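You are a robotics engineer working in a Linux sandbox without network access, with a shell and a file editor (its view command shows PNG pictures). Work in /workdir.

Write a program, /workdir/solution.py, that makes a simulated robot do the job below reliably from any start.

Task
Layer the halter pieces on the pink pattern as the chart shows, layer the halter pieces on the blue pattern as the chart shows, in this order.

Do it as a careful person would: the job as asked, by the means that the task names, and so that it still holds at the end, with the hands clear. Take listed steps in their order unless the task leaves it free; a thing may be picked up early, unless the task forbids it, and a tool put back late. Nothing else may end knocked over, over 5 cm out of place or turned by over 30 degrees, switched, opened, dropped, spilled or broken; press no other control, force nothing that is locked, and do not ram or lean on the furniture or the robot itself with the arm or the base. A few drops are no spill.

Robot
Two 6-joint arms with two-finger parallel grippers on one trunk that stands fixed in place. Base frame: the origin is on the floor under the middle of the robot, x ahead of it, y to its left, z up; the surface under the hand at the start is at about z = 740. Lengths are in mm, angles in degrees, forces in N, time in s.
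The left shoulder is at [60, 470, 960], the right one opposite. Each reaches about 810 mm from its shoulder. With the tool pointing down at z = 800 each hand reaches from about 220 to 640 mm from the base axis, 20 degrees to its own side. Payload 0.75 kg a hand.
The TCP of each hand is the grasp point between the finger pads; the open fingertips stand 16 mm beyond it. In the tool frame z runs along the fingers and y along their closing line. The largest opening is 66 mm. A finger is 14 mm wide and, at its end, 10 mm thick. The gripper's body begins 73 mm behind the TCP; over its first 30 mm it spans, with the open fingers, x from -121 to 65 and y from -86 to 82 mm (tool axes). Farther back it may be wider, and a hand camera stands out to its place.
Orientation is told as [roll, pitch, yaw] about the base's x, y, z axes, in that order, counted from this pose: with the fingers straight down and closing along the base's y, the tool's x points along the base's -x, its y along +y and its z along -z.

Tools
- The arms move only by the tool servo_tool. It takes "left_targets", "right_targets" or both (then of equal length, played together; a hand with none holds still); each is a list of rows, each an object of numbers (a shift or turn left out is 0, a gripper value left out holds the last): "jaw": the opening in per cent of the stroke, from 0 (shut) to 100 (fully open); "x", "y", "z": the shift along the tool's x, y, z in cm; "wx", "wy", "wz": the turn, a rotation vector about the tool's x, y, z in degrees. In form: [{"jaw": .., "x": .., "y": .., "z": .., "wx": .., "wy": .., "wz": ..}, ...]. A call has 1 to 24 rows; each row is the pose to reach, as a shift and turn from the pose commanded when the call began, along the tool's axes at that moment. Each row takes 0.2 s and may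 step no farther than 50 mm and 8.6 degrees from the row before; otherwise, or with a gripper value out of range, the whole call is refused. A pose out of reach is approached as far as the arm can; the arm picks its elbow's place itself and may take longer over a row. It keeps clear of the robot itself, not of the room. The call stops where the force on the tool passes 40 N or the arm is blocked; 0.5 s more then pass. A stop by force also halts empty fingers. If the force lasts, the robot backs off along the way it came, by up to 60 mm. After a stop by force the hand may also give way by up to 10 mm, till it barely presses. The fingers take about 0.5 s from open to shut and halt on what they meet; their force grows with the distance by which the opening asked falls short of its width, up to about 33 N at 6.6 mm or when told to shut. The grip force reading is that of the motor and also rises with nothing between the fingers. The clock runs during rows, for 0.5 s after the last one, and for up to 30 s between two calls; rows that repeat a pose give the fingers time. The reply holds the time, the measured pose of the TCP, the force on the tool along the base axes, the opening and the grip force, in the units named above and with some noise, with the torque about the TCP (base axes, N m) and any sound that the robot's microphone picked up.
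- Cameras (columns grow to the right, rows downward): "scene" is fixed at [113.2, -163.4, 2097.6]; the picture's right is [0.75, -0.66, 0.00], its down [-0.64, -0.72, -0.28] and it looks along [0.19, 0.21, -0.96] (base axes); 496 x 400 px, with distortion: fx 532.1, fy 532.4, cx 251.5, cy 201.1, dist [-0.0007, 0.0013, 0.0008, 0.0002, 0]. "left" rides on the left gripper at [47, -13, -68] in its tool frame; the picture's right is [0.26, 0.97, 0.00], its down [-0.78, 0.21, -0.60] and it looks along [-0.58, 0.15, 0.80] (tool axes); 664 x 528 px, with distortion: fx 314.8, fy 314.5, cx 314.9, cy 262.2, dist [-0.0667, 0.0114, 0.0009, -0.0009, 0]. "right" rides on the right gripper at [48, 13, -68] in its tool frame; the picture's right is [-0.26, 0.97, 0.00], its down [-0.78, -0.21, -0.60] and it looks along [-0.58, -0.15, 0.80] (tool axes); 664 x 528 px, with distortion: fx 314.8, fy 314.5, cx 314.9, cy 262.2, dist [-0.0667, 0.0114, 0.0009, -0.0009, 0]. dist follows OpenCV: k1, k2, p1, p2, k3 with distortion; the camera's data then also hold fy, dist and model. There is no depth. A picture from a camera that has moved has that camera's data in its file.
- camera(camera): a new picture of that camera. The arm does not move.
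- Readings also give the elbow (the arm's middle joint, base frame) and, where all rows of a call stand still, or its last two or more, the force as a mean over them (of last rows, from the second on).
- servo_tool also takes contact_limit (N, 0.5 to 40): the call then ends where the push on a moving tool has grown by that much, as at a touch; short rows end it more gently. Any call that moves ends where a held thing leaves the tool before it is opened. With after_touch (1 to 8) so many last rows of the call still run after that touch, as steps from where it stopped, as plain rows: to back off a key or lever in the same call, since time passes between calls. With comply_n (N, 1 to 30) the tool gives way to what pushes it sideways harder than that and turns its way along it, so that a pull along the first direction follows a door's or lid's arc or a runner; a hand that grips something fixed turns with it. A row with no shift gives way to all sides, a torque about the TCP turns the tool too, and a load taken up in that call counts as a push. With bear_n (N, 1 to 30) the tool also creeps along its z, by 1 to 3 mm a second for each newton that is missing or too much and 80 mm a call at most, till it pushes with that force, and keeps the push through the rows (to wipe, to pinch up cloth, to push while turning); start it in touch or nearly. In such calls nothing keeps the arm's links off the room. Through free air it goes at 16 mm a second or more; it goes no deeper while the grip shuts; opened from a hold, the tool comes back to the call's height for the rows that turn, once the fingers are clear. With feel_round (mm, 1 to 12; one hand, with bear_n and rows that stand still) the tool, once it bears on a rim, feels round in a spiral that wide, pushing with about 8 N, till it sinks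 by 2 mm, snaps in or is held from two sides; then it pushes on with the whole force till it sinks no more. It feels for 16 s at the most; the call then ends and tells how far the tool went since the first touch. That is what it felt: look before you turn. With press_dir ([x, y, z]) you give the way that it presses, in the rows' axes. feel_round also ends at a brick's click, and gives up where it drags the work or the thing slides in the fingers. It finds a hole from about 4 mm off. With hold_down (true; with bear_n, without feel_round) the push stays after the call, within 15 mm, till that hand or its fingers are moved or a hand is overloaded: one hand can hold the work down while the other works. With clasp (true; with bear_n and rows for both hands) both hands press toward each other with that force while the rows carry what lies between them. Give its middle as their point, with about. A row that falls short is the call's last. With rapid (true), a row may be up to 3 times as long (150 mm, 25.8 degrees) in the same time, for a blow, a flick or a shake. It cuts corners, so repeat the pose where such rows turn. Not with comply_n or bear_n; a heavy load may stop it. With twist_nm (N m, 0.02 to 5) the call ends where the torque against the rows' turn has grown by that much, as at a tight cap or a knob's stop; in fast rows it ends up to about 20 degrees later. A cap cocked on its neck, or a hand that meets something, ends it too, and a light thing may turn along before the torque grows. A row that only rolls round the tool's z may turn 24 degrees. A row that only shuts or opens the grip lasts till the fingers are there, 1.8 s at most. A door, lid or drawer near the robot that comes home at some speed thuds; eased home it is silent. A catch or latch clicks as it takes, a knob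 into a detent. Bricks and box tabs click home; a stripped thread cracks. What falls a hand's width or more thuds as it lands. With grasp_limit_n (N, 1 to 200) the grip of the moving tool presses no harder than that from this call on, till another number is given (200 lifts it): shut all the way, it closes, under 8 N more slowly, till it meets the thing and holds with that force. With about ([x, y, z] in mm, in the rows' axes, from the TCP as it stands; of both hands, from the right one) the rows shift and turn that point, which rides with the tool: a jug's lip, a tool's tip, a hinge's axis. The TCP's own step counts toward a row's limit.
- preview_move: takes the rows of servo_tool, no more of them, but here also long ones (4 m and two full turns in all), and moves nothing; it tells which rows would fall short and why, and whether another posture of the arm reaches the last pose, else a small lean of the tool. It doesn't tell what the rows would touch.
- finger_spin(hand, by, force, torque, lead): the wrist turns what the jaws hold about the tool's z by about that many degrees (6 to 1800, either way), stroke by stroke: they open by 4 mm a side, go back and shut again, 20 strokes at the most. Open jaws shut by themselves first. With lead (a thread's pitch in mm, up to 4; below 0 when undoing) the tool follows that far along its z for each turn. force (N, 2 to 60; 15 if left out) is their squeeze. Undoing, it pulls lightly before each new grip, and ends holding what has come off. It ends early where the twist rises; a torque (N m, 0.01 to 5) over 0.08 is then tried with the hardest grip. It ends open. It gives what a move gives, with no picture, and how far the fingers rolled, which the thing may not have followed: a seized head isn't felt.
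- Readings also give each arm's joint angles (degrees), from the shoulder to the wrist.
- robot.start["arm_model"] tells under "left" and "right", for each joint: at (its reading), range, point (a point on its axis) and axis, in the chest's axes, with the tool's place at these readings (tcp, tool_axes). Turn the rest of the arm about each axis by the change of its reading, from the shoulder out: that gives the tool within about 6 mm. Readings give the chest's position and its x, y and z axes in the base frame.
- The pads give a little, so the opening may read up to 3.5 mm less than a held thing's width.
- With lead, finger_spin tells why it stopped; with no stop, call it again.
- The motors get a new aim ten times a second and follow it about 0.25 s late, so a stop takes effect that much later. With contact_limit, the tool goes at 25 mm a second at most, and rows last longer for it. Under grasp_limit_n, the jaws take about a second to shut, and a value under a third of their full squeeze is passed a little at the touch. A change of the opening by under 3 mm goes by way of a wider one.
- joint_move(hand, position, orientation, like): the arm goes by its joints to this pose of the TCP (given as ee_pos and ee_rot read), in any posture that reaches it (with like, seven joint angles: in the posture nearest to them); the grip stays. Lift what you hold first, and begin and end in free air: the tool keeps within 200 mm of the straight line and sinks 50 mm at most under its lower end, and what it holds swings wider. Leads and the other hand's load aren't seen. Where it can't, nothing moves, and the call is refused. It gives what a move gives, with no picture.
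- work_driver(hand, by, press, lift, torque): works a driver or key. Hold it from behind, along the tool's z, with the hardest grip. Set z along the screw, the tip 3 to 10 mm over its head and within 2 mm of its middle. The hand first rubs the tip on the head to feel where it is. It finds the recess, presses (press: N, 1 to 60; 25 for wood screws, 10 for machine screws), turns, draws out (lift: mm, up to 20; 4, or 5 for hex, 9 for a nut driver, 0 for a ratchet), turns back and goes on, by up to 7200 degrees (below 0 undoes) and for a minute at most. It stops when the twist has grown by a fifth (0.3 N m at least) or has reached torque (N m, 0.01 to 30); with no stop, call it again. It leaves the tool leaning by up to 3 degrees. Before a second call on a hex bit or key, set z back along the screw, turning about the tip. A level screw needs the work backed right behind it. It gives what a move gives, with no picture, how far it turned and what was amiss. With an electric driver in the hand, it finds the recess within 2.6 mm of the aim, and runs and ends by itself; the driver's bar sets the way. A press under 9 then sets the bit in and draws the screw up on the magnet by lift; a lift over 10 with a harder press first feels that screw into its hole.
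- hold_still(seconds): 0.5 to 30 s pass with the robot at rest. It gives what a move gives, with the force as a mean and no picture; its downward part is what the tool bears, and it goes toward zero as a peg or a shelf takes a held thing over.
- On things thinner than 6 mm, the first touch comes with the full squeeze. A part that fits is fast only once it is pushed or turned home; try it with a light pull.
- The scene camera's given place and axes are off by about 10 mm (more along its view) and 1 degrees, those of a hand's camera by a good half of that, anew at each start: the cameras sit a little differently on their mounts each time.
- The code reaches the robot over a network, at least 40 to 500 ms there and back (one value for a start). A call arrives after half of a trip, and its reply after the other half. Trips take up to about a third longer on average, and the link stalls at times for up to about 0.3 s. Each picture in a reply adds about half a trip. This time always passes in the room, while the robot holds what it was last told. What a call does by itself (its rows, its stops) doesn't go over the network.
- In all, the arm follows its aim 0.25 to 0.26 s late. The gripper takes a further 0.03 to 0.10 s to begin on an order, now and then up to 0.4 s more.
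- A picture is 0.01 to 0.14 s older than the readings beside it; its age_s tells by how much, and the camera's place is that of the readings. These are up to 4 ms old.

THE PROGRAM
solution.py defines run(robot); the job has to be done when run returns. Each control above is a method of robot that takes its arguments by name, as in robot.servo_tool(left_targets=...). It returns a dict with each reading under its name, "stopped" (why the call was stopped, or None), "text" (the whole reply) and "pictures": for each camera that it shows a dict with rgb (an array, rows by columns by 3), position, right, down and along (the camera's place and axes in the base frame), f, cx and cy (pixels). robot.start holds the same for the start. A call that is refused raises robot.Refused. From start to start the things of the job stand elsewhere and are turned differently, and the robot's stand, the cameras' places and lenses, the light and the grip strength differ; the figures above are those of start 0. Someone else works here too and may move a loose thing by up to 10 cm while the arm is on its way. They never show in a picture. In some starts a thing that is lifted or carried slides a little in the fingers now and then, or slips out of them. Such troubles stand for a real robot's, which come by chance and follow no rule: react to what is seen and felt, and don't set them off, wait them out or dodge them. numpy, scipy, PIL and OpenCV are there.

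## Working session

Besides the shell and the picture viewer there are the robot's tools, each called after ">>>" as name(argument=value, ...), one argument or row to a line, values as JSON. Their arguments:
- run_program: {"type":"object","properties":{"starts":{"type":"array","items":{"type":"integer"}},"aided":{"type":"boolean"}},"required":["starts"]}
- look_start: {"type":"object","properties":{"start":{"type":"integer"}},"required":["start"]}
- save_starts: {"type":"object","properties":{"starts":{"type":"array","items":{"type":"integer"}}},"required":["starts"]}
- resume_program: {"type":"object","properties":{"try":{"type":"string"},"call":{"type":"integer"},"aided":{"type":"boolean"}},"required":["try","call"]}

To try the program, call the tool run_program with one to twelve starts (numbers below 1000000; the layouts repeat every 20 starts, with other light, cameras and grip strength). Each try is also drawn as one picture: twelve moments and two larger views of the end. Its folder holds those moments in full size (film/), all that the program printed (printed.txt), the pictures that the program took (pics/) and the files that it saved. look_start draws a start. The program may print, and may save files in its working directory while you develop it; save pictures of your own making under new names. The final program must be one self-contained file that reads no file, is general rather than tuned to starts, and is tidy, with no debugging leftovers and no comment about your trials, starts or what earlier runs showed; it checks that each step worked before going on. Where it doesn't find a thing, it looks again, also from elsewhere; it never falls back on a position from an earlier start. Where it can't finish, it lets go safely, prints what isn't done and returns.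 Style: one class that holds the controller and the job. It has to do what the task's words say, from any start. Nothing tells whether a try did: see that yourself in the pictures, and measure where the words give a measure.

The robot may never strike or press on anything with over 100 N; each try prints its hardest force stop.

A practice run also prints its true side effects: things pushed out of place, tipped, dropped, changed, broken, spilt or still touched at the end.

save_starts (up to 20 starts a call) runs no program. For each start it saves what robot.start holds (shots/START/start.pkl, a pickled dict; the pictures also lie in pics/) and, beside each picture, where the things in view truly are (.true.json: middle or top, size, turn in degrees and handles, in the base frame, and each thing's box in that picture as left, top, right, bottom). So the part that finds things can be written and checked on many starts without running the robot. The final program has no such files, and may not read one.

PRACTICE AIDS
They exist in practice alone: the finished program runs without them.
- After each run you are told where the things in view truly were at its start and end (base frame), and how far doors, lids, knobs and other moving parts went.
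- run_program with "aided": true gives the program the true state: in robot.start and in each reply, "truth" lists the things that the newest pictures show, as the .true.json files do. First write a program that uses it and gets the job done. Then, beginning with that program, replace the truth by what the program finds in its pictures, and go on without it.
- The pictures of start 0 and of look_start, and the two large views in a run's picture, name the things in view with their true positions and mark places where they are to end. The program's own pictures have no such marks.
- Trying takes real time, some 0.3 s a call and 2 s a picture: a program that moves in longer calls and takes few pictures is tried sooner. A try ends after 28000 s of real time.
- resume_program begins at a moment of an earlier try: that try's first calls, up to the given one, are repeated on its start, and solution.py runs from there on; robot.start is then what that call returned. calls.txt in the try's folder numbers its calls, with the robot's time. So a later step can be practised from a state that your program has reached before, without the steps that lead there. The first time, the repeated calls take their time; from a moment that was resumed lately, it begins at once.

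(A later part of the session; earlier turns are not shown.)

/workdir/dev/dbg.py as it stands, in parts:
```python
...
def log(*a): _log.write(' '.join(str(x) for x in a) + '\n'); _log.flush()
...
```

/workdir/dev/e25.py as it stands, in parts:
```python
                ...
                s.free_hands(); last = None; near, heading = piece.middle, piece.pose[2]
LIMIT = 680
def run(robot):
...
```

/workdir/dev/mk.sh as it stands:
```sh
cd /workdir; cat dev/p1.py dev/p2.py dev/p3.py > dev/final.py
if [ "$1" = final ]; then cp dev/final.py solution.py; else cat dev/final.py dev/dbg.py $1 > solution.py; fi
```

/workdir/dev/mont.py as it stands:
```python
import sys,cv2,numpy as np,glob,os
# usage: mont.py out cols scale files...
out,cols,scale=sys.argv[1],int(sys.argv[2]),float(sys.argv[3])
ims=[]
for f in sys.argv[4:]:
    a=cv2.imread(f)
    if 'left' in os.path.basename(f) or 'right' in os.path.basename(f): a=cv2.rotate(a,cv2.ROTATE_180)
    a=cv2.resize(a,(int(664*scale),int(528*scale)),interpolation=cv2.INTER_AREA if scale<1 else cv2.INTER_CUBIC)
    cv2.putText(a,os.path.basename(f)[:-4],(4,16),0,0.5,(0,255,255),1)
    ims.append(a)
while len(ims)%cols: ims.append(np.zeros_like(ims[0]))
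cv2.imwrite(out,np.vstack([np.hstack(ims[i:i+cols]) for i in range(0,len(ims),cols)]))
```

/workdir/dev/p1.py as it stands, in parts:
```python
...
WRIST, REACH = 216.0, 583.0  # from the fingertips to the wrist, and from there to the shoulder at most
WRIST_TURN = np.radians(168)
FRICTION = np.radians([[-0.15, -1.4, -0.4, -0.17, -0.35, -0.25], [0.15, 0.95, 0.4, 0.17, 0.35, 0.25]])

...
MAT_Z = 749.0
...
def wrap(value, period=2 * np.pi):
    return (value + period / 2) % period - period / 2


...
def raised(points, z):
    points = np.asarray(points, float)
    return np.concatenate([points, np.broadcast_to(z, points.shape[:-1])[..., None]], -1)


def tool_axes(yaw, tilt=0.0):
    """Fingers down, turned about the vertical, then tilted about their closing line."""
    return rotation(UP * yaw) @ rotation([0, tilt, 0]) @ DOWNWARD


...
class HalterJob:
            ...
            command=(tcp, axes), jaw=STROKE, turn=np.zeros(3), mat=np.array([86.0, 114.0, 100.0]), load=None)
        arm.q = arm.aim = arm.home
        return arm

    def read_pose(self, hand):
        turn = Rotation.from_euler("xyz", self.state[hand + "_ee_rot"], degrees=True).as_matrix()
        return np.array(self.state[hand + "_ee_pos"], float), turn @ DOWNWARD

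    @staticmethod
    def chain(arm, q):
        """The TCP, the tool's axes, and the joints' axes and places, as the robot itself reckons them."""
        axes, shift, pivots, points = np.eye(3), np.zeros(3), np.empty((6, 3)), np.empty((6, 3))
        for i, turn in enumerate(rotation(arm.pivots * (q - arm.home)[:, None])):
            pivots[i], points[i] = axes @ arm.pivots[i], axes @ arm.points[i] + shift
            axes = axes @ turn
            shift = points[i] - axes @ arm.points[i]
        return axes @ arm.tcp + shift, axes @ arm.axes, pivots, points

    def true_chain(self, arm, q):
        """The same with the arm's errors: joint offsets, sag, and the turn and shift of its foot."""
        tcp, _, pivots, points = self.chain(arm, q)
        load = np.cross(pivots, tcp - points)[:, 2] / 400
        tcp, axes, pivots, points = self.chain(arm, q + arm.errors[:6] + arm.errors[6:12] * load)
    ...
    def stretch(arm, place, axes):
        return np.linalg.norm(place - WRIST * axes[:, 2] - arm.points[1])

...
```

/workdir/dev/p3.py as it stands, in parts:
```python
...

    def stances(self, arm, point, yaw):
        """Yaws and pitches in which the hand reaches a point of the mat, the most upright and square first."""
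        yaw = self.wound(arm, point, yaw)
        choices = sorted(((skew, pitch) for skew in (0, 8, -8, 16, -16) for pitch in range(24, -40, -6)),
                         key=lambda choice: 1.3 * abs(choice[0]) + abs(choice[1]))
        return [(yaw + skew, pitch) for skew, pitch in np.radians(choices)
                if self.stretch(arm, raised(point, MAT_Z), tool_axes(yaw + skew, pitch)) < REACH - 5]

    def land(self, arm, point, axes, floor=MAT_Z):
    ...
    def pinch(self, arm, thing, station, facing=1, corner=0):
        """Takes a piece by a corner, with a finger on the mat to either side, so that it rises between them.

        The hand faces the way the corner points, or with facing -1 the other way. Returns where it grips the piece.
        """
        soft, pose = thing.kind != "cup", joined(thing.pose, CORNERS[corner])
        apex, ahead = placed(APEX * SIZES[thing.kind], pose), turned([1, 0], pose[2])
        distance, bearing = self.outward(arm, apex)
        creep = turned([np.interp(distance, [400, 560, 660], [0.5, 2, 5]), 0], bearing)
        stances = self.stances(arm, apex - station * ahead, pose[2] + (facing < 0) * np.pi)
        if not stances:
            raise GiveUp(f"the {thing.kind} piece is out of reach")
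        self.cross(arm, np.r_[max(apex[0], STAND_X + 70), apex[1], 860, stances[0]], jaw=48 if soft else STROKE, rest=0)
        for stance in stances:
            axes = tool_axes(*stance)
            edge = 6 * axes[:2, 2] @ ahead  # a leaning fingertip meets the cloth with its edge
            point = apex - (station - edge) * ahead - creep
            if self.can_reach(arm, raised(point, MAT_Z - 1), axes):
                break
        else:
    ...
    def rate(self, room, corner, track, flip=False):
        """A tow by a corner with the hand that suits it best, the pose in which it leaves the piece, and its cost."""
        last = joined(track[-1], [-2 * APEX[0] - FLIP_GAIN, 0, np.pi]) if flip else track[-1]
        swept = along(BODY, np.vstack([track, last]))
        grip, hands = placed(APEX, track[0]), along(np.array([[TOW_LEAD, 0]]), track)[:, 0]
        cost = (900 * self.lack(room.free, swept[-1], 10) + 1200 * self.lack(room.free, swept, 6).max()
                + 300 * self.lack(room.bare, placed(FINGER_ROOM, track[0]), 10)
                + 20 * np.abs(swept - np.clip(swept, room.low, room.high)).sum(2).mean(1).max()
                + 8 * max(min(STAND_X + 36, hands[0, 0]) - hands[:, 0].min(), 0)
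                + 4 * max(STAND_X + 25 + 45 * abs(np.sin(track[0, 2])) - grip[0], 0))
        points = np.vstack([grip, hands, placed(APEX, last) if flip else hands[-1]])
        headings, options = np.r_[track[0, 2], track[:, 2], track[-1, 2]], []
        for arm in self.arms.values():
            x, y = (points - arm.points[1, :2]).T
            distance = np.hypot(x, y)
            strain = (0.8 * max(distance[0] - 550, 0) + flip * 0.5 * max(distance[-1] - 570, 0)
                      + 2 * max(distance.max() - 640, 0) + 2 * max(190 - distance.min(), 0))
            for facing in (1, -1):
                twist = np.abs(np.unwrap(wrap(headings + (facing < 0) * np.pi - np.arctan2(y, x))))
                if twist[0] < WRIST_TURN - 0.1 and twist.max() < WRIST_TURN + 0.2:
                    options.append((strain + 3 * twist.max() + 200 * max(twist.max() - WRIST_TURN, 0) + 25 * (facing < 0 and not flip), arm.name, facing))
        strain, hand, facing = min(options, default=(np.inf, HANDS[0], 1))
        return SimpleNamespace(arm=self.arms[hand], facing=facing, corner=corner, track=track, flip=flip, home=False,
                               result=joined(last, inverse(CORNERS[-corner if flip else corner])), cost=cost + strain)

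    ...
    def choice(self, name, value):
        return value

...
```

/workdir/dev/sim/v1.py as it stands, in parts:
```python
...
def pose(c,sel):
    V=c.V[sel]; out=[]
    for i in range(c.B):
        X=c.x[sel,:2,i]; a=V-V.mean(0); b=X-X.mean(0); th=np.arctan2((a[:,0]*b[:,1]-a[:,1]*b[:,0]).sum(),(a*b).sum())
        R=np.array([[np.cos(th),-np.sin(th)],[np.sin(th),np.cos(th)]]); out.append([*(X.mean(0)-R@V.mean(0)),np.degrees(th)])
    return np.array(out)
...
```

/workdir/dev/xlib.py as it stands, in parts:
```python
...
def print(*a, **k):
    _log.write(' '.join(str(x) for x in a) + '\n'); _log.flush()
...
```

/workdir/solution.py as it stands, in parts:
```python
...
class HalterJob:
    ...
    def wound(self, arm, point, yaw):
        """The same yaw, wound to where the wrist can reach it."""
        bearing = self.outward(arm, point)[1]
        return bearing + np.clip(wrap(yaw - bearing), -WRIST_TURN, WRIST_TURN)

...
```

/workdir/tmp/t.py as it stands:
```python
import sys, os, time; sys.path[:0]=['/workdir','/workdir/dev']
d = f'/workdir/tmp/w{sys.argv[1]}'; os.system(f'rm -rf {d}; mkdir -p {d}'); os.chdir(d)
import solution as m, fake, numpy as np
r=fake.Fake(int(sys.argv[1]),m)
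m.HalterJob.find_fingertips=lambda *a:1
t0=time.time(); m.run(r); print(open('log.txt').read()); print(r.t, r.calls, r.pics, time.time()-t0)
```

```bash
cd /workdir; python - <<'E'
s=open('dev/p3.py').read()
s=s.replace('''    def stances(self, arm, point, yaw):
        """Yaws and pitches in which the hand reaches a point of the mat, the most upright and square first."""
        yaw = self.wound(arm, point, yaw)
        choices = sorted(((skew, pitch) for skew in (0, 8, -8, 16, -16) for pitch in range(24, -40, -6)),
                         key=lambda choice: 1.3 * abs(choice[0]) + abs(choice[1]))
        return [(yaw + skew, pitch) for skew, pitch in np.radians(choices)
                if self.stretch(arm, raised(point, MAT_Z), tool_axes(yaw + skew, pitch)) < REACH - 5]
''','''    @staticmethod
    def stances(arm, point, yaw):
        """Skews from a yaw and pitches in which the hand reaches a point of the mat, the best first."""
        yaws, pitches = yaw + STANCES[:, 0], STANCES[:, 1]
        back = np.column_stack([np.sin(pitches) * np.cos(yaws), np.sin(pitches) * np.sin(yaws), np.cos(pitches)])
        return STANCES[np.linalg.norm(np.r_[point, MAT_Z] + WRIST * back - arm.points[1], axis=1) < REACH - 5]
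''')
s=s.replace('''        stances = self.stances(arm, apex - station * ahead, pose[2] + (facing < 0) * np.pi)
        if not stances:
''','''        yaw = self.wound(arm, apex, pose[2] + (facing < 0) * np.pi)
        stances = self.stances(arm, apex - station * ahead, yaw) + [yaw, 0]
        if not len(stances):
''')
s=s.replace('''            strain = (0.8 * max(distance[0] - 550, 0) + flip * 0.5 * max(distance[-1] - 570, 0)
                      + 2 * max(distance.max() - 640, 0) + 2 * max(190 - distance.min(), 0))
            for facing in (1, -1):
                twist = np.abs(np.unwrap(wrap(headings + (facing < 0) * np.pi - np.arctan2(y, x))))
                if twist[0] < WRIST_TURN - 0.1 and twist.max() < WRIST_TURN + 0.2:
                    options.append((strain + 3 * twist.max() + 200 * max(twist.max() - WRIST_TURN, 0) + 25 * (facing < 0 and not flip), arm.name, facing))
''','''            strain = (flip * 0.5 * max(distance[-1] - 570, 0) + 2 * max(distance.max() - 640, 0)
                      + 2 * max(190 - distance.min(), 0))
            for facing in (1, -1):
                yaws = headings + (facing < 0) * np.pi
                twist, stances = np.abs(np.unwrap(wrap(yaws - np.arctan2(y, x)))), self.stances(arm, grip, yaws[0])
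                if len(stances) and twist[0] < WRIST_TURN - 0.1 and twist.max() < WRIST_TURN + 0.2:
                    options.append((strain + 100 * np.abs(stances[0]).sum() + 3 * twist.max()
                                    + 200 * max(twist.max() - WRIST_TURN, 0) + 25 * (facing < 0 and not flip), arm.name, facing))
''')
open('dev/p3.py','w').write(s)
s=open('dev/p1.py').read()
s=s.replace('''FRICTION = np.radians''','''STANCES = np.radians(sorted(itertools.product((0, 8, -8, 16, -16), range(24, -40, -6)),
                            key=lambda stance: 1.3 * abs(stance[0]) + abs(stance[1])))
FRICTION = np.radians''',1)
open('dev/p1.py','w').write(s)
E
sh dev/mk.sh dev/e25.py; sed -i 's/^LIMIT = 680/LIMIT = 260/' solution.py; OMP_NUM_THREADS=1 timeout 500 python tmp/t.py 1 | tail -22; sh dev/mk.sh dev/e25.py
```

```text
survey 48 [8, 8] [array([0., 0.]), array([0., 0.])] gold2 mesh2 lini2 cup2 pink1 blue1
 see lining r [311.8 -29.8] -0.0 fit 0.99 1.00 t48
  pinch r [-9.1 -1.5] h -0.0 pitch 0.0 skew 0.0 o 1.5 lands 1 stops 0
 see lining r [ 487.7 -202.8] 0.0 fit 0.99 1.00 t73
  pinch r [-10.   -1.1] h -0.0 pitch 0.0 skew 0.0 o 1.5 lands 1 stops 0
 see mesh l [487.7 142.8] -0.0 fit 0.98 1.00 t99
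  pinch l [-10.    1.9] h -0.4 pitch -6.0 skew 0.0 o 1.5 lands 1 stops 0
 see glitter r [487.5 -30.1] 180.0 fit 0.99 1.00 t126
  plan P r 0 -1 121 70.0
  pinch r [-5.7  1.7] h -0.0 pitch 0.0 skew 0.0 o 1.5 lands 1 stops 0
  release miss [-0.1 -2.2 -1. ] o 1.5
 see glitter r [ 488.7 -129.3] -110.8 fit 0.99 1.00 t164
TRIAL P c0 f-1 b70 top 750 fit 0.99 [[-1, 2], [0, 4], [-2, 4]] pic 7
LOST

167.99999999999957 91 22 22.037559747695923
```

```bash
cd /workdir; ls tmp/w1; python dev/mont.py tmp/a.png 2 0.7 tmp/w1/x_007*.png tmp/w1/x_005*.png
```

```text
log.txt
p_001_survey.npy
p_001_survey.png
x_002_seelining_right.pkl
x_002_seelining_right.png
x_003_seelining_right.pkl
x_003_seelining_right.png
x_004_seemesh_left.pkl
x_004_seemesh_left.png
x_005_seegold_right.pkl
x_005_seegold_right.png
x_006_release_right.pkl
x_006_release_right.png
x_007_seegold_right.pkl
x_007_seegold_right.png
```

View /workdir/tmp/a.png

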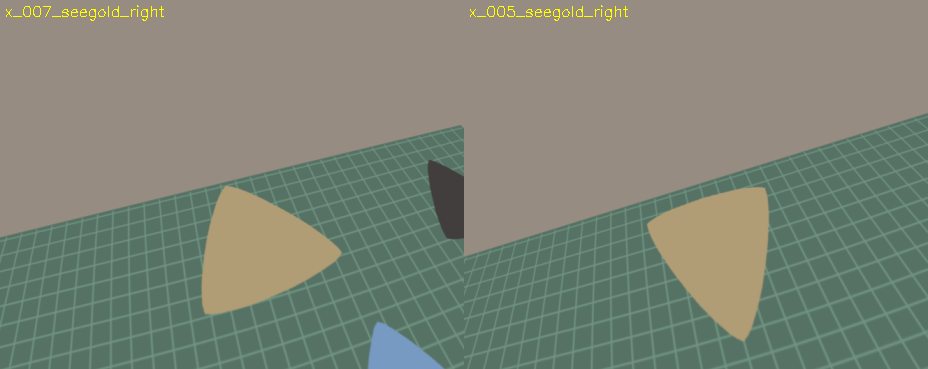

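>>> run_program(
  starts=[1,3,4,5,6,8,9,10,11,14],
  aided=true,
)

```text
start 1: the program ran to its end; ended at 691 s after 435 calls; force stops 4, the hardest at 40 N; side effects: none; picture: runs/030_start1/film.png
truly, at the start (base frame, mm): gold piece middle [330.0, 316.0, 750.0]; gold piece middle [505.0, -30.0, 750.0]; mesh piece middle [471.0, 143.0, 750.0]; mesh piece middle [294.0, -376.0, 750.0]; lining piece middle [295.0, -30.0, 750.0]; lining piece middle [470.0, -203.0, 750.0]; triangle cup middle [476.0, 316.0, 763.0]; triangle cup middle [476.0, -376.0, 763.0]; pink pattern middle [312.0, 143.0, 751.0], turned -90.0 degrees; blue pattern middle [312.0, -203.0, 751.0], turned -90.0 degrees; green work board middle [400.0, -30.0, 744.0], turned -90.0 degrees; black thumb nut middle [715.0, -230.0, 1175.0], turned -90.0 degrees; black thumb nut middle [715.0, -290.0, 1175.0], turned -90.0 degrees; chart middle [754.0, -207.0, 873.0], turned -85.0 degrees; winder bed middle [760.0, -30.0, 1200.0], turned -90.0 degrees
truly, at the end (base frame, mm): gold piece middle [330.0, 316.0, 750.0]; gold piece middle [479.0, 128.0, 750.0]; mesh piece middle [275.0, 291.0, 764.0]; mesh piece middle [295.0, -376.0, 750.0]; lining piece middle [282.0, -377.0, 757.0]; lining piece middle [262.0, -374.0, 768.0]; triangle cup middle [476.0, 316.0, 763.0]; triangle cup middle [476.0, -376.0, 763.0]; pink pattern middle [312.0, 143.0, 751.0], turned -90.0 degrees; blue pattern middle [312.0, -204.0, 751.0], turned -90.0 degrees; green work board middle [400.0, -31.0, 744.0], turned -90.0 degrees; empty bobbin middle [715.0, 150.0, 1175.0], turned -90.0 degrees; brass thumb nut middle [715.0, 205.0, 1175.0], turned -90.0 degrees; skirt on a hanger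 middle [548.0, -775.0, 1092.0], turned -178.0 degrees; black thumb nut middle [715.0, -290.0, 1175.0], turned -90.0 degrees

start 3: the program ran to its end; ended at 702 s after 417 calls; force stops 4, the hardest at 40 N; side effects: none; picture: runs/030_start3/film.png
truly, at the start (base frame, mm): gold piece middle [330.0, 316.0, 750.0]; gold piece middle [505.0, -30.0, 750.0]; mesh piece middle [471.0, 143.0, 750.0]; mesh piece middle [294.0, -376.0, 750.0]; lining piece middle [295.0, -30.0, 750.0]; lining piece middle [470.0, -203.0, 750.0]; triangle cup middle [476.0, 316.0, 763.0]; triangle cup middle [476.0, -376.0, 763.0]; pink pattern middle [312.0, 143.0, 751.0], turned -90.0 degrees; blue pattern middle [312.0, -203.0, 751.0], turned -90.0 degrees; green work board middle [400.0, -30.0, 744.0], turned -90.0 degrees; black thumb nut middle [715.0, -230.0, 1175.0], turned -90.0 degrees; black thumb nut middle [715.0, -290.0, 1175.0], turned -90.0 degrees
truly, at the end (base frame, mm): gold piece middle [330.0, 316.0, 750.0]; gold piece middle [437.0, -85.0, 750.0]; mesh piece middle [270.0, 282.0, 757.0]; mesh piece middle [295.0, -376.0, 750.0]; lining piece middle [268.0, -345.0, 763.0]; lining piece middle [257.0, -350.0, 775.0]; triangle cup middle [476.0, 316.0, 763.0]; triangle cup middle [476.0, -376.0, 763.0]; pink pattern middle [312.0, 143.0, 751.0], turned -90.0 degrees; blue pattern middle [312.0, -203.0, 751.0], turned -90.0 degrees; green work board middle [401.0, -30.0, 744.0], turned -90.0 degrees; chart middle [716.0, -222.0, 873.0], turned -88.0 degrees

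start 4: the program ran to its end; ended at 206 s after 121 calls; force stops 1, the hardest at 40 N; side effects: none; picture: runs/030_start4/film.png
truly, at the start (base frame, mm): gold piece middle [330.0, 316.0, 750.0]; gold piece middle [505.0, -30.0, 750.0]; mesh piece middle [471.0, 143.0, 750.0]; mesh piece middle [294.0, -376.0, 750.0]; lining piece middle [295.0, -30.0, 750.0]; lining piece middle [470.0, -203.0, 750.0]; triangle cup middle [476.0, 316.0, 763.0]; triangle cup middle [476.0, -376.0, 763.0]; pink pattern middle [312.0, 143.0, 751.0], turned -90.0 degrees; blue pattern middle [312.0, -203.0, 751.0], turned -90.0 degrees; green work board middle [400.0, -30.0, 744.0], turned -90.0 degrees; black thumb nut middle [715.0, -230.0, 1175.0], turned -90.0 degrees
truly, at the end (base frame, mm): gold piece middle [330.0, 316.0, 750.0]; gold piece middle [485.0, -106.0, 757.0]; mesh piece middle [292.0, 288.0, 755.0]; mesh piece middle [294.0, -376.0, 750.0]; lining piece middle [286.0, -379.0, 757.0]; triangle cup middle [476.0, 316.0, 763.0]; triangle cup middle [476.0, -376.0, 763.0]; pink pattern middle [312.0, 143.0, 751.0], turned -90.0 degrees; blue pattern middle [312.0, -203.0, 751.0], turned -90.0 degrees; green work board middle [400.0, -30.0, 744.0], turned -90.0 degrees; chart middle [740.0, -207.0, 873.0], turned -94.0 degrees; black thumb nut middle [715.0, -230.0, 1175.0], turned -90.0 degrees; winder bed middle [760.0, -30.0, 1200.0], turned -90.0 degrees; long green board middle [780.0, -30.0, 1174.0], turned -90.0 degrees

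start 5: the program ran to its end; ended at 708 s after 473 calls; force stops 9, the hardest at 40 N; side effects: none; picture: runs/030_start5/film.png
truly, at the start (base frame, mm): gold piece middle [329.0, 316.0, 750.0]; gold piece middle [505.0, -30.0, 750.0]; mesh piece middle [471.0, 143.0, 750.0]; mesh piece middle [295.0, -376.0, 750.0]; lining piece middle [295.0, -30.0, 750.0]; lining piece middle [471.0, -203.0, 750.0]; triangle cup middle [476.0, 316.0, 763.0]; triangle cup middle [476.0, -376.0, 763.0]; pink pattern middle [312.0, 143.0, 751.0], turned -90.0 degrees; blue pattern middle [312.0, -203.0, 751.0], turned -90.0 degrees; green work board middle [400.0, -30.0, 744.0], turned -90.0 degrees; black thumb nut middle [715.0, -230.0, 1175.0], turned -90.0 degrees
truly, at the end (base frame, mm): gold piece middle [330.0, 316.0, 750.0]; gold piece middle [525.0, 12.0, 758.0]; mesh piece middle [262.0, 292.0, 758.0]; mesh piece middle [295.0, -376.0, 750.0]; lining piece middle [295.0, -317.0, 756.0]; lining piece middle [291.0, -356.0, 759.0]; triangle cup middle [476.0, 316.0, 763.0]; triangle cup middle [476.0, -376.0, 763.0]; pink pattern middle [312.0, 143.0, 751.0], turned -90.0 degrees; blue pattern middle [312.0, -203.0, 751.0], turned -90.0 degrees; skirt on a hanger middle [548.0, -775.0, 1092.0], turned -178.0 degrees

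start 6: the program ran to its end; ended at 691 s after 421 calls; force stops 8, the hardest at 40 N; side effects: none; picture: runs/030_start6/film.png
truly, at the start (base frame, mm): gold piece middle [330.0, 316.0, 750.0]; gold piece middle [505.0, -30.0, 750.0]; mesh piece middle [471.0, 143.0, 750.0]; mesh piece middle [294.0, -376.0, 750.0]; lining piece middle [295.0, -30.0, 750.0]; lining piece middle [470.0, -203.0, 750.0]; triangle cup middle [476.0, 316.0, 763.0]; triangle cup middle [476.0, -376.0, 763.0]; pink pattern middle [312.0, 143.0, 751.0], turned -90.0 degrees; blue pattern middle [312.0, -203.0, 751.0], turned -90.0 degrees; green work board middle [400.0, -30.0, 744.0], turned -90.0 degrees
truly, at the end (base frame, mm): gold piece middle [330.0, 316.0, 750.0]; gold piece middle [454.0, -215.0, 751.0]; mesh piece middle [277.0, 281.0, 758.0]; mesh piece middle [295.0, -376.0, 750.0]; lining piece middle [276.0, -339.0, 759.0]; lining piece middle [264.0, -354.0, 765.0]; triangle cup middle [476.0, 316.0, 763.0]; triangle cup middle [476.0, -376.0, 763.0]; pink pattern middle [312.0, 143.0, 751.0], turned -90.0 degrees; blue pattern middle [312.0, -203.0, 751.0], turned -90.0 degrees; green work board middle [401.0, -30.0, 744.0], turned -90.0 degrees; chart middle [738.0, -247.0, 873.0], turned -88.0 degrees; black thumb nut middle [715.0, -290.0, 1175.0], turned -90.0 degrees; black thumb nut middle [715.0, -230.0, 1175.0], turned -90.0 degrees

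start 8: the program ran to its end; ended at 710 s after 447 calls; force stops 8, the hardest at 40 N; side effects: none; picture: runs/030_start8/film.png
truly, at the start (base frame, mm): gold piece middle [329.0, 316.0, 750.0]; gold piece middle [505.0, -30.0, 750.0]; mesh piece middle [471.0, 143.0, 750.0]; mesh piece middle [295.0, -376.0, 750.0]; lining piece middle [295.0, -30.0, 750.0]; lining piece middle [471.0, -203.0, 750.0]; triangle cup middle [476.0, 316.0, 763.0]; triangle cup middle [476.0, -376.0, 763.0]; pink pattern middle [312.0, 143.0, 751.0], turned -90.0 degrees; blue pattern middle [312.0, -203.0, 751.0], turned -90.0 degrees; green work board middle [400.0, -30.0, 744.0], turned -90.0 degrees; empty bobbin middle [715.0, 150.0, 1175.0], turned -90.0 degrees; brass thumb nut middle [715.0, 205.0, 1175.0], turned -90.0 degrees; black thumb nut middle [715.0, -230.0, 1175.0], turned -90.0 degrees; tension spring middle [715.0, 260.0, 1177.0], turned -90.0 degrees; black thumb nut middle [715.0, -290.0, 1175.0], turned -90.0 degrees
truly, at the end (base frame, mm): gold piece middle [330.0, 316.0, 750.0]; gold piece middle [312.0, 14.0, 750.0]; mesh piece middle [287.0, 276.0, 756.0]; mesh piece middle [295.0, -376.0, 750.0]; lining piece middle [301.0, -369.0, 757.0]; lining piece middle [277.0, -368.0, 768.0]; triangle cup middle [476.0, 316.0, 763.0]; triangle cup middle [476.0, -376.0, 763.0]; pink pattern middle [312.0, 143.0, 751.0], turned -90.0 degrees; blue pattern middle [312.0, -203.0, 751.0], turned -90.0 degrees; green work board middle [401.0, -30.0, 744.0], turned -90.0 degrees; chart middle [729.0, -130.0, 873.0], turned -99.0 degrees; skirt on a hanger middle [548.0, -775.0, 1092.0], turned -178.0 degrees; black thumb nut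 middle [715.0, -290.0, 1175.0], turned -90.0 degrees

start 9: the program ran to its end; ended at 710 s after 422 calls; force stops 5, the hardest at 40 N; side effects: none; picture: runs/030_start9/film.png
truly, at the start (base frame, mm): gold piece middle [330.0, 316.0, 750.0]; gold piece middle [505.0, -30.0, 750.0]; mesh piece middle [471.0, 143.0, 750.0]; mesh piece middle [294.0, -376.0, 750.0]; lining piece middle [295.0, -30.0, 750.0]; lining piece middle [470.0, -203.0, 750.0]; triangle cup middle [476.0, 316.0, 763.0]; triangle cup middle [476.0, -376.0, 763.0]; pink pattern middle [312.0, 143.0, 751.0], turned -90.0 degrees; blue pattern middle [312.0, -203.0, 751.0], turned -90.0 degrees; green work board middle [400.0, -30.0, 744.0], turned -90.0 degrees; empty bobbin middle [715.0, 150.0, 1175.0], turned -90.0 degrees
truly, at the end (base frame, mm): gold piece middle [330.0, 316.0, 750.0]; gold piece middle [437.0, 59.0, 750.0]; mesh piece middle [295.0, -376.0, 750.0]; lining piece middle [250.0, -356.0, 761.0]; lining piece middle [262.0, -359.0, 769.0]; triangle cup middle [476.0, 316.0, 763.0]; triangle cup middle [476.0, -376.0, 763.0]; pink pattern middle [313.0, 143.0, 751.0], turned -90.0 degrees; blue pattern middle [312.0, -203.0, 751.0], turned -90.0 degrees; green work board middle [401.0, -30.0, 744.0], turned -90.0 degrees; chart middle [752.0, -210.0, 873.0], turned -88.0 degrees; empty bobbin middle [715.0, 150.0, 1175.0], turned -90.0 degrees; skirt on a hanger middle [548.0, -775.0, 1092.0], turned -178.0 degrees; winder bed middle [760.0, -30.0, 1200.0], turned -90.0 degrees; long green board middle [780.0, -30.0, 1174.0], turned -90.0 degrees

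start 10: the program ran to its end; ended at 685 s after 440 calls; force stops 9, the hardest at 40 N; side effects: none; picture: runs/030_start10/film.png
truly, at the start (base frame, mm): gold piece middle [330.0, 316.0, 750.0]; gold piece middle [505.0, -30.0, 750.0]; mesh piece middle [471.0, 143.0, 750.0]; mesh piece middle [294.0, -376.0, 750.0]; lining piece middle [295.0, -30.0, 750.0]; lining piece middle [470.0, -203.0, 750.0]; triangle cup middle [476.0, 316.0, 763.0]; triangle cup middle [476.0, -376.0, 763.0]; pink pattern middle [312.0, 143.0, 751.0], turned -90.0 degrees; blue pattern middle [312.0, -203.0, 751.0], turned -90.0 degrees; green work board middle [400.0, -30.0, 744.0], turned -90.0 degrees; empty bobbin middle [715.0, 150.0, 1175.0], turned -90.0 degrees; brass thumb nut middle [715.0, 205.0, 1175.0], turned -90.0 degrees; chart middle [723.0, -211.0, 873.0], turned -88.0 degrees
truly, at the end (base frame, mm): gold piece middle [330.0, 316.0, 750.0]; gold piece middle [516.0, 93.0, 750.0]; mesh piece middle [300.0, 289.0, 756.0]; mesh piece middle [295.0, -376.0, 750.0]; lining piece middle [284.0, -337.0, 758.0]; lining piece middle [268.0, -353.0, 772.0]; triangle cup middle [476.0, 315.0, 763.0]; triangle cup middle [476.0, -377.0, 763.0]; pink pattern middle [312.0, 143.0, 751.0], turned -90.0 degrees; blue pattern middle [312.0, -203.0, 751.0], turned -90.0 degrees; green work board middle [400.0, -31.0, 744.0], turned -90.0 degrees; chart middle [723.0, -211.0, 873.0], turned -88.0 degrees; empty bobbin middle [715.0, 150.0, 1175.0], turned -90.0 degrees; brass thumb nut middle [715.0, 205.0, 1175.0], turned -90.0 degrees; long green board middle [780.0, -30.0, 1174.0], turned -90.0 degrees; skirt on a hanger middle [548.0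, -775.0, 1092.0], turned -178.0 degrees

start 11: the program ran to its end; ended at 687 s after 428 calls; force stops 12, the hardest at 40 N; side effects: none; picture: runs/030_start11/film.png
truly, at the start (base frame, mm): gold piece middle [330.0, 316.0, 750.0]; gold piece middle [505.0, -30.0, 750.0]; mesh piece middle [471.0, 143.0, 750.0]; mesh piece middle [294.0, -376.0, 750.0]; lining piece middle [295.0, -30.0, 750.0]; lining piece middle [470.0, -203.0, 750.0]; triangle cup middle [476.0, 316.0, 763.0]; triangle cup middle [476.0, -376.0, 763.0]; pink pattern middle [312.0, 143.0, 751.0], turned -90.0 degrees; blue pattern middle [312.0, -203.0, 751.0], turned -90.0 degrees; green work board middle [400.0, -30.0, 744.0], turned -90.0 degrees; black thumb nut middle [715.0, -230.0, 1175.0], turned -90.0 degrees
truly, at the end (base frame, mm): gold piece middle [330.0, 316.0, 750.0]; gold piece middle [460.0, -18.0, 752.0]; mesh piece middle [289.0, 291.0, 764.0]; mesh piece middle [295.0, -376.0, 750.0]; lining piece middle [273.0, -320.0, 758.0]; lining piece middle [257.0, -317.0, 774.0]; triangle cup middle [476.0, 316.0, 763.0]; triangle cup middle [476.0, -376.0, 763.0]; pink pattern middle [312.0, 143.0, 751.0], turned -90.0 degrees; blue pattern middle [312.0, -203.0, 751.0], turned -90.0 degrees; green work board middle [400.0, -30.0, 744.0], turned -90.0 degrees; chart middle [746.0, -231.0, 873.0], turned -88.0 degrees; winder bed middle [760.0, -30.0, 1200.0], turned -90.0 degrees; long green board middle [780.0, -30.0, 1174.0], turned -90.0 degrees; black thumb nut middle [715.0, -230.0, 1175.0], turned -90.0 degrees; empty bobbin middle [715.0, 150.0, 1175.0], turned -90.0 degrees

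start 14: the program ran to its end; ended at 322 s after 197 calls; force stops 4, the hardest at 40 N; side effects: none; picture: runs/030_start14/film.png
truly, at the start (base frame, mm): gold piece middle [329.0, 316.0, 750.0]; gold piece middle [505.0, -30.0, 750.0]; mesh piece middle [471.0, 143.0, 750.0]; mesh piece middle [295.0, -376.0, 750.0]; lining piece middle [295.0, -30.0, 750.0]; lining piece middle [471.0, -203.0, 750.0]; triangle cup middle [476.0, 316.0, 763.0]; triangle cup middle [476.0, -376.0, 763.0]; pink pattern middle [312.0, 143.0, 751.0], turned -90.0 degrees; blue pattern middle [312.0, -203.0, 751.0], turned -90.0 degrees; green work board middle [400.0, -30.0, 744.0], turned -90.0 degrees; black thumb nut middle [715.0, -230.0, 1175.0], turned -90.0 degrees; black thumb nut middle [715.0, -290.0, 1175.0], turned -90.0 degrees
truly, at the end (base frame, mm): gold piece middle [330.0, 316.0, 750.0]; gold piece middle [388.0, -38.0, 761.0]; mesh piece middle [269.0, 305.0, 759.0]; mesh piece middle [295.0, -376.0, 750.0]; lining piece middle [269.0, -343.0, 758.0]; lining piece middle [263.0, -358.0, 772.0]; triangle cup middle [476.0, 316.0, 763.0]; triangle cup middle [476.0, -376.0, 763.0]; pink pattern middle [312.0, 143.0, 751.0], turned -90.0 degrees; blue pattern middle [312.0, -203.0, 751.0], turned -90.0 degrees; green work board middle [400.0, -30.0, 744.0], turned -90.0 degrees; chart middle [717.0, -176.0, 873.0], turned -94.0 degrees
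```

```bash
cd /workdir; for s in 1 3 4 5 6 8 9 10 11 14; do echo "s$s"; grep -E "TRIAL|LOST|TROUBLE|Error" runs/030_start$s/log.txt | sed 's/TRIAL //; s/TROUBLE <run_path>.//; s/, /,/g; s/ fit / /; s/ top / /' | cut -c1-80; done
```

```text
s1
P c0 f-1 b70 753 0.94 [[-4,7],[-9,-2],[1,-3]] pic 7
G c-1 f1 b20 756 0.93 [[-2,3],[-4,-2],[3,-2]] pic 10
H c-1 f1 b-20 756 0.92 [[2,0],[5,3],[1,2]] pic 12
A c1 f1 b-20 768 0.58 [[-4,17],[5,-1],[7,1]] pic 14
J c0 f-1 b0 775 0.25 [[-24,-2],[0,4],[-6,8]] pic 16
J c0 f-1 b0 758 0.74 [[-6,0],[-3,-6],[0,-7]] pic 18
G c-1 f1 b0 756 0.91 [[1,4],[0,-1],[4,-1]] pic 21
H c1 f1 b-20 755 0.91 [[3,-5],[8,2],[1,3]] pic 23
F c-1 f1 b20 756 0.91 [[8,4],[7,-2],[12,-1]] pic 26
G c1 f1 b0 754 0.95 [[7,-4],[16,7],[1,9]] pic 29
H c-1 f1 b0 755 0.94 [[-5,1],[-5,-1],[-3,-1]] pic 31
A c1 f1 b-20 753 0.95 [[-1,-3],[4,3],[-4,4]] pic 33
s3
P c0 f-1 b70 754 0.92 [[-3,8],[-4,7],[-1,6]] pic 7
F c-1 f1 b0 756 0.92 [[8,9],[4,-2],[15,-1]] pic 10
G c-1 f1 b0 754 0.95 [[-2,2],[-1,-1],[1,-1]] pic 13
H c1 f1 b0 754 0.98 [[4,-1],[6,2],[2,3]] pic 15
P c0 f-1 b-70 754 0.96 [[0,4],[2,5],[1,5]] pic 17
A c1 f1 b-20 765 0.51 [[4,-1],[5,-3],[2,-2]] pic 19
J c0 f1 b0 764 0.61 [[-11,-9],[1,5],[-9,4]] pic 21
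J c0 f1 b0 767 0.42 [[-14,-6],[-1,0],[-7,0]] pic 23
I c0 f1 b0 754 0.95 [[-3,-2],[-2,1],[-4,0]] pic 25
G c-1 f1 b-20 757 0.90 [[0,2],[0,-1],[4,-2]] pic 28
H c1 f1 b0 758 0.84 [[-7,1],[-4,2],[-3,1]] pic 30
F c-1 f1 b0 756 0.94 [[4,-1],[4,-1],[5,-2]] pic 33
s4
P c0 f-1 b70 780 0.17 [[-9,-21],[-8,-25],[2,13]] pic 7
LOST
s5
P c0 f-1 b70 755 0.88 [[-4,2],[-6,0],[-2,-2]] pic 7
F c-1 f1 b0 755 0.91 [[9,5],[8,2],[12,1]] pic 10
P c0 f-1 b-70 754 0.93 [[7,36],[-5,7],[24,10]] pic 12
G c1 f1 b20 756 0.92 [[0,-1],[5,4],[-3,4]] pic 15
H c-1 f1 b20 755 0.95 [[1,3],[0,-1],[4,-1]] pic 17
A c-1 f1 b-20 763 0.69 [[3,-7],[3,-2],[6,-2]] pic 19
J c0 f1 b0 763 0.67 [[-8,10],[-8,-3],[2,-3]] pic 21
I c0 f1 b0 753 0.96 [[-1,1],[-3,-1],[0,-1]] pic 23
G c1 f1 b0 753 0.97 [[1,-3],[3,0],[-1,1]] pic 26
H c-1 f1 b0 755 0.93 [[-7,5],[-9,-2],[-2,-2]] pic 28
F c-1 f1 b-20 755 0.94 [[4,-1],[5,-1],[5,-2]] pic 31
G c1 f1 b-40 756 0.92 [[0,-6],[2,-5],[1,-4]] pic 34
H c1 f1 b-40 754 0.94 [[1,-1],[4,1],[0,1]] pic 36
A c-1 f1 b-20 764 0.62 [[-2,9],[0,-3],[5,-2]] pic 38
GiveUp: the left hand cannot reach [ 499. -105.  797.]
s6
P c0 f-1 b70 755 0.88 [[-4,6],[-2,8],[-2,7]] pic 7
H c-1 f1 b0 754 0.91 [[0,3],[0,-1],[3,-2]] pic 9
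P c0 f-1 b-70 766 0.72 [[7,25],[1,4],[18,5]] pic 11
J c0 f1 b0 755 0.90 [[-2,4],[-4,-2],[3,-3]] pic 13
A c-1 f1 b-20 754 0.92 [[5,7],[2,-3],[12,-2]] pic 15
G c1 f1 b-20 755 0.94 [[4,-6],[6,-5],[5,-4]] pic 18
H c1 f1 b0 755 0.90 [[-7,-1],[-3,2],[-7,2]] pic 20
F c-1 f1 b20 755 0.92 [[3,-3],[4,-3],[5,-4]] pic 23
G c1 f1 b-20 756 0.87 [[1,-4],[7,0],[0,0]] pic 26
H c-1 f1 b20 754 0.96 [[1,1],[-3,-5],[6,-5]] pic 28
A c1 f1 b-40 770 0.46 [[-128,-80],[116,-87],[14,151]] pic 30
GiveUp: the fingers got no firm hold of the gold piece
GiveUp: the fingers got no firm hold of the gold piece
s8
P c0 f-1 b70 754 0.95 [[-5,6],[-9,-2],[0,-3]] pic 7
F c-1 f1 b0 753 0.97 [[5,5],[3,-1],[8,-1]] pic 10
G c-1 f1 b-20 754 0.96 [[-3,6],[-5,1],[0,1]] pic 13
H c1 f1 b0 755 0.94 [[17,0],[16,-1],[19,-2]] pic 15
A c-1 f1 b0 765 0.54 [[-3,3],[6,-2],[6,-1]] pic 17
J c0 f1 b0 754 0.97 [[-4,1],[-6,-2],[-2,-3]] pic 19
G c-1 f1 b-20 756 0.90 [[-1,3],[1,2],[1,1]] pic 22
H c1 f1 b-20 756 0.90 [[-1,0],[3,3],[-2,4]] pic 24
F c-1 f1 b20 756 0.94 [[8,-1],[9,-1],[10,-1]] pic 27
P c0 f1 b70 754 0.96 [[-1,2],[-9,-14],[8,-12]] pic 29
G c-1 f1 b40 755 0.91 [[-5,3],[-7,-3],[2,-3]] pic 32
H c-1 f1 b20 756 0.87 [[-6,1],[-5,-2],[-2,-2]] pic 34
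A c1 f1 b20 769 0.44 [[4,5],[9,-2],[4,1]] pic 36
s9
P c0 f-1 b70 755 0.89 [[4,9],[-2,-10],[16,-10]] pic 7
G c-1 f1 b0 755 0.93 [[0,10],[-6,-4],[10,-2]] pic 10
H c-1 f1 b-20 754 0.96 [[2,3],[4,5],[2,5]] pic 12
F c1 f1 b-20 756 0.91 [[4,-8],[10,2],[3,3]] pic 15
G c-1 f1 b20 754 0.95 [[-3,6],[-5,-1],[2,1]] pic 18
H c1 f1 b0 755 0.93 [[6,-8],[12,2],[3,2]] pic 20
A c-1 f1 b0 755 0.94 [[5,5],[3,-2],[10,-1]] pic 22
P c0 f1 b70 754 0.97 [[-14,-73],[48,-10],[-31,14]] pic 24
G c-1 f1 b40 756 0.92 [[-3,5],[-6,-4],[5,-3]] pic 27
H c-1 f1 b20 755 0.93 [[1,7],[-2,-3],[9,-2]] pic 29
F c-1 f1 b0 755 0.89 [[5,4],[6,-1],[10,0]] pic 32
G c1 f1 b-40 756 0.94 [[-1,-4],[4,2],[-3,2]] pic 35
s10
P c0 f-1 b70 755 0.93 [[-4,4],[-7,-2],[1,-3]] pic 7
F c-1 f1 b0 754 0.94 [[13,2],[14,2],[13,2]] pic 10
G c-1 f1 b0 754 0.94 [[1,3],[0,-1],[3,-1]] pic 13
H c1 f1 b-20 754 0.96 [[-1,3],[0,3],[0,3]] pic 15
A c-1 f1 b0 770 0.42 [[6,-2],[5,-1],[8,2]] pic 17
I c0 f1 b0 753 0.97 [[1,3],[-5,-8],[6,-7]] pic 19
G c1 f1 b0 755 0.95 [[-1,-1],[2,2],[-2,3]] pic 22
H c-1 f1 b0 754 0.94 [[-3,-2],[0,1],[-4,0]] pic 24
F c1 f1 b-20 756 0.94 [[1,-2],[7,4],[-1,5]] pic 27
G c-1 f1 b20 755 0.93 [[-1,5],[-3,-1],[3,-1]] pic 30
H c-1 f1 b0 755 0.90 [[1,2],[0,-3],[5,-3]] pic 32
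A c1 f1 b-20 760 0.80 [[-1,-3],[3,0],[2,1]] pic 34
J c0 f1 b0 755 0.96 [[-7,4],[-8,0],[-4,-1]] pic 36
s11
P c0 f-1 b70 754 0.92 [[-2,3],[-4,-1],[0,-2]] pic 7
H c-1 f1 b0 773 0.27 [[-5,4],[8,-3],[2,1]] pic 9
GiveUp: the fingers got no firm hold of the gold piece
GiveUp: the fingers got no firm hold of the gold piece
GiveUp: the fingers got no firm hold of the gold piece
GiveUp: the fingers got no firm hold of the gold piece
GiveUp: the fingers got no firm hold of the gold piece
GiveUp: the fingers got no firm hold of the gold piece
GiveUp: the fingers got no firm hold of the gold piece
F c-1 f1 b0 757 0.90 [[2,1],[3,-1],[4,-1]] pic 19
G c-1 f1 b20 755 0.94 [[0,2],[12,-6],[3,-3]] pic 22
H c1 f1 b-40 754 0.95 [[6,-10],[16,3],[-1,5]] pic 24
s14
P c0 f-1 b70 755 0.91 [[5,-1],[13,10],[0,10]] pic 7
H c-1 f1 b0 754 0.96 [[4,0],[2,-4],[6,-3]] pic 9
GiveUp: the fingers got no firm hold of the gold piece
P c0 f-1 b-70 782 0.08 [[-8,-6],[94,-6],[11,30]] pic 12
LOST
```

```bash
cd /workdir; python - <<'E'
import glob,re,numpy as np,json
np.set_printoptions(precision=1,suppress=True)
D={}
for f in glob.glob('runs/029*/log.txt')+glob.glob('runs/030*/log.txt'):
    for l in open(f):
        m=re.match(r'TRIAL (\w) c(-?\d) f(-?\d) (?:b(\S+) )?top (\d+) fit (\S+) (?:\w\w\w )?(\[\[.*\]\])',l)
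        if m and int(m[5])<759:
            e=np.array(json.loads(m[7]),float); c=int(m[2])
            if c==1: e=e[[0,2,1]]*[1,-1]
            D.setdefault((m[1],abs(c)),[]).append(np.r_[e.ravel(),float(m[4] or 0)*(-c or 1)])
for k,v in sorted(D.items()):
    v=np.array(v); print(k,len(v),np.median(v,0)[:6],v.std(0)[:6])
v=np.array(D['G',1]+D['H',1]); print('bend vs rot',np.polyfit(v[:,6],np.degrees((v[:,4]-v[:,2])/155),1)*[10,1], np.degrees((v[:,4]-v[:,2])/155).std())
E
for f in runs/02[678]*/log.txt; do awk -v f=$f '/tow flip/{t=$0} /^ see/{if(t){split(t,a,"to "); print substr(f,6,11), substr(t,12,34), a[2], "->", $0; t=""}}' $f; done | cut -c1-140
```

```text
('A', 0) 8 [ 5.  -1.   6.  -1.   6.  -1.5] [2.4 3.8 1.7 6.  5.6 6.6]
('A', 1) 6 [ 2.5  3.5  1.  -2.5  7.  -1.5] [2.3 2.4 3.  2.9 3.9 2.1]
('B', 0) 4 [6.5 1.5 6.5 2.  7.5 1. ] [3.2 3.6 5.9 1.8 2.4 1.6]
('B', 1) 8 [1.5 3.5 0.5 1.  7.5 1. ] [5.6 5.  5.6 2.5 2.5 2.4]
('C', 0) 5 [ 3. -1.  6. -1.  3.  0.] [2.1 2.2 3.5 4.3 2.6 4.6]
('C', 1) 6 [ 1.5  1.   4.5 -0.5  4.  -0.5] [3.1 3.3 3.7 1.8 3.3 1.4]
('D', 0) 6 [7.  0.  7.5 0.  8.5 0. ] [2.6 3.  2.4 2.8 4.7 3.2]
('D', 1) 6 [ 9.   3.5  8.  -2.  12.5 -1.5] [2.2 3.8 3.9 3.1 3.  2.5]
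('E', 0) 7 [-1. -1. -2. -1. -2. -1.] [1.8 2.3 1.7 3.3 3.1 2.7]
('E', 1) 6 [ 0.   2.  -0.5 -1.   3.5 -0.5] [1.8 1.5 3.5 2.6 2.2 2.2]
('F', 0) 3 [4. 0. 4. 3. 3. 1.] [1.2 2.1 3.3 1.9 1.2 2.1]
('F', 1) 25 [ 4.  2.  4. -2. 10. -2.] [3.7 4.2 4.3 2.4 3.5 1.9]
('G', 1) 21 [ 0.  4. -1. -1.  3. -1.] [2.5 2.1 4.1 3.  3.4 2.7]
('H', 1) 22 [ 1.   1.   0.  -2.   3.5 -2. ] [5.3 3.1 5.3 2.4 5.8 2. ]
('I', 0) 3 [-1.  1. -3. -1.  0. -1.] [1.6 2.1 1.2 3.9 4.1 3.1]
('J', 0) 4 [-5.   2.5 -5.  -2.  -1.  -3. ] [1.9 1.8 1.9 2.2 2.6 2.2]
('P', 0) 13 [-3.  4. -4. -1.  0. -2.] [ 5.1 23.1 14.9  7.3 11.9  7.7]
bend vs rot [0.3 1.4] 1.9021430869417442
026_start0/ l corner 0 facing -1 bend 48.0 cos [413.9 506.9] 48.0 ->  see plain l [412.  496.2] 48.2 fit 0.97 1.00 t155
026_start1/ l corner 0 facing -1 bend 48.0 cos [358.8 353.6] 48.1 ->  see plain l [362.3 340.6] 46.9 fit 0.96 1.00 t166
026_start12 l corner 0 facing 1 bend -60.0 cos [367.1 401.6] 61.7 ->  see glitter l [344.6 423.3] 64.3 fit 0.42 0.79 t209
026_start12 l corner -1 facing 1 bend -48.0 co [366.6 381.1] -48.1 ->  see glitter l [348.8 390.9] -50.4 fit 0.53 0.99 t264
026_start12 l corner 0 facing 1 bend -72.0 cos [359.7 397.3] 57.6 ->  see glitter l [364.2 418.1] 44.8 fit 0.22 0.67 t314
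026_start12 l corner -1 facing 1 bend -24.0 co [368.2 420.8] -43.7 ->  see glitter l [346.  392.9] -52.9 fit 0.38 1.00 t373
026_start12 l corner 0 facing 1 bend -72.0 cos [357.2 398.8] 55.1 ->  see plain l [352.  414.6] 56.2 fit 0.28 0.59 t423
026_start15 l corner 0 facing -1 bend 48.0 cos [408.8 453.9] 48.1 ->  see plain l [407.6 450.5] 48.9 fit 0.97 1.00 t170
026_start2/ l corner 0 facing -1 bend 48.0 cos [361.6 502.2] 48.0 ->  see plain l [371.  499.7] 51.1 fit 0.96 1.00 t149
026_start3/ l corner 0 facing -1 bend 48.0 cos [360. 350.] 48.0 ->  see plain l [360.5 366.4] 50.8 fit 0.93 0.98 t170
026_start4/ l corner 0 facing -1 bend 48.0 cos [361.4 351.9] 47.9 ->  see plain l [357.2 339.7] 48.3 fit 0.98 1.00 t178
026_start5/ l corner 0 facing -1 bend 48.0 cos [363.3 356.2] 47.9 ->  see plain l [361.5 344.2] 47.6 fit 0.97 1.00 t158
027_start0/ l corner 0 facing -1 bend 48.0 cos [414.  506.8] 48.0 ->  see plain l [412.  500.4] 47.6 fit 0.97 1.00 t113
027_start1/ l corner 0 facing -1 bend 48.0 cos [358.7 353.5] 48.1 ->  see plain l [352.8 352.2] 44.7 fit 0.71 1.00 t125
027_start12 l corner 0 facing -1 bend 48.0 cos [355.6 449.8] 47.8 ->  see plain l [352.1 445.6] 44.9 fit 0.98 1.00 t128
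027_start15 l corner 0 facing -1 bend 48.0 cos [408.7 453.9] 48.1 ->  see plain l [417.4 447.9] 54.9 fit 0.96 1.00 t128
027_start2/ l corner 0 facing -1 bend 48.0 cos [361.4 502.1] 48.0 ->  see plain l [360.8 492.4] 48.5 fit 0.97 1.00 t112
027_start3/ l corner 0 facing -1 bend 48.0 cos [360. 350.] 48.0 ->  see plain l [361.2 336.1] 50.4 fit 0.98 1.00 t119
027_start4/ l corner 0 facing -1 bend 48.0 cos [361.4 351.9] 48.0 ->  see plain l [361.3 339.3] 47.3 fit 0.97 1.00 t123
027_start5/ l corner 0 facing -1 bend 48.0 cos [363.3 356.3] 47.9 ->  see plain l [362.4 342.3] 49.8 fit 0.98 1.00 t112
027_start6/ l corner 0 facing -1 bend 48.0 cos [359.5 355.9] 48.0 ->  see plain l [364.2 361.4] 47.8 fit 0.92 0.97 t118
027_start7/ l corner 0 facing -1 bend 48.0 cos [361.3 501.3] 48.0 ->  see plain l [362.6 502.4] 47.1 fit 0.96 1.00 t118
028_start0/ l corner 0 facing -1 bend 48.0 cos [413.8 507. ] 48.1 ->  see plain l [426.4 519.9] 46.6 fit 0.90 1.00 t112
028_start1/ l corner 0 facing -1 bend 48.0 cos [358.8 353.7] 48.1 ->  see plain l [359.1 345.7] 46.2 fit 0.95 1.00 t109
028_start12 l corner 0 facing -1 bend 48.0 cos [355.5 450. ] 48.0 ->  see plain l [342.2 456.1] 37.1 fit 0.97 1.00 t117
028_start15 l corner 0 facing -1 bend 48.0 cos [408.7 453.9] 48.1 ->  see plain l [419.3 463.8] 48.1 fit 0.26 0.45 t115
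028_start2/ l corner 0 facing -1 bend 48.0 cos [361.4 502.1] 48.0 ->  see plain l [355.7 492.3] 49.6 fit 0.97 1.00 t102
028_start3/ l corner 0 facing -1 bend 48.0 cos [360.  350.1] 48.1 ->  see plain l [355.7 344.5] 47.3 fit 0.98 1.00 t107
028_start4/ l corner 0 facing -1 bend 48.0 cos [361.2 352. ] 48.0 ->  see plain l [363.8 358. ] 44.0 fit 0.93 1.00 t114
```

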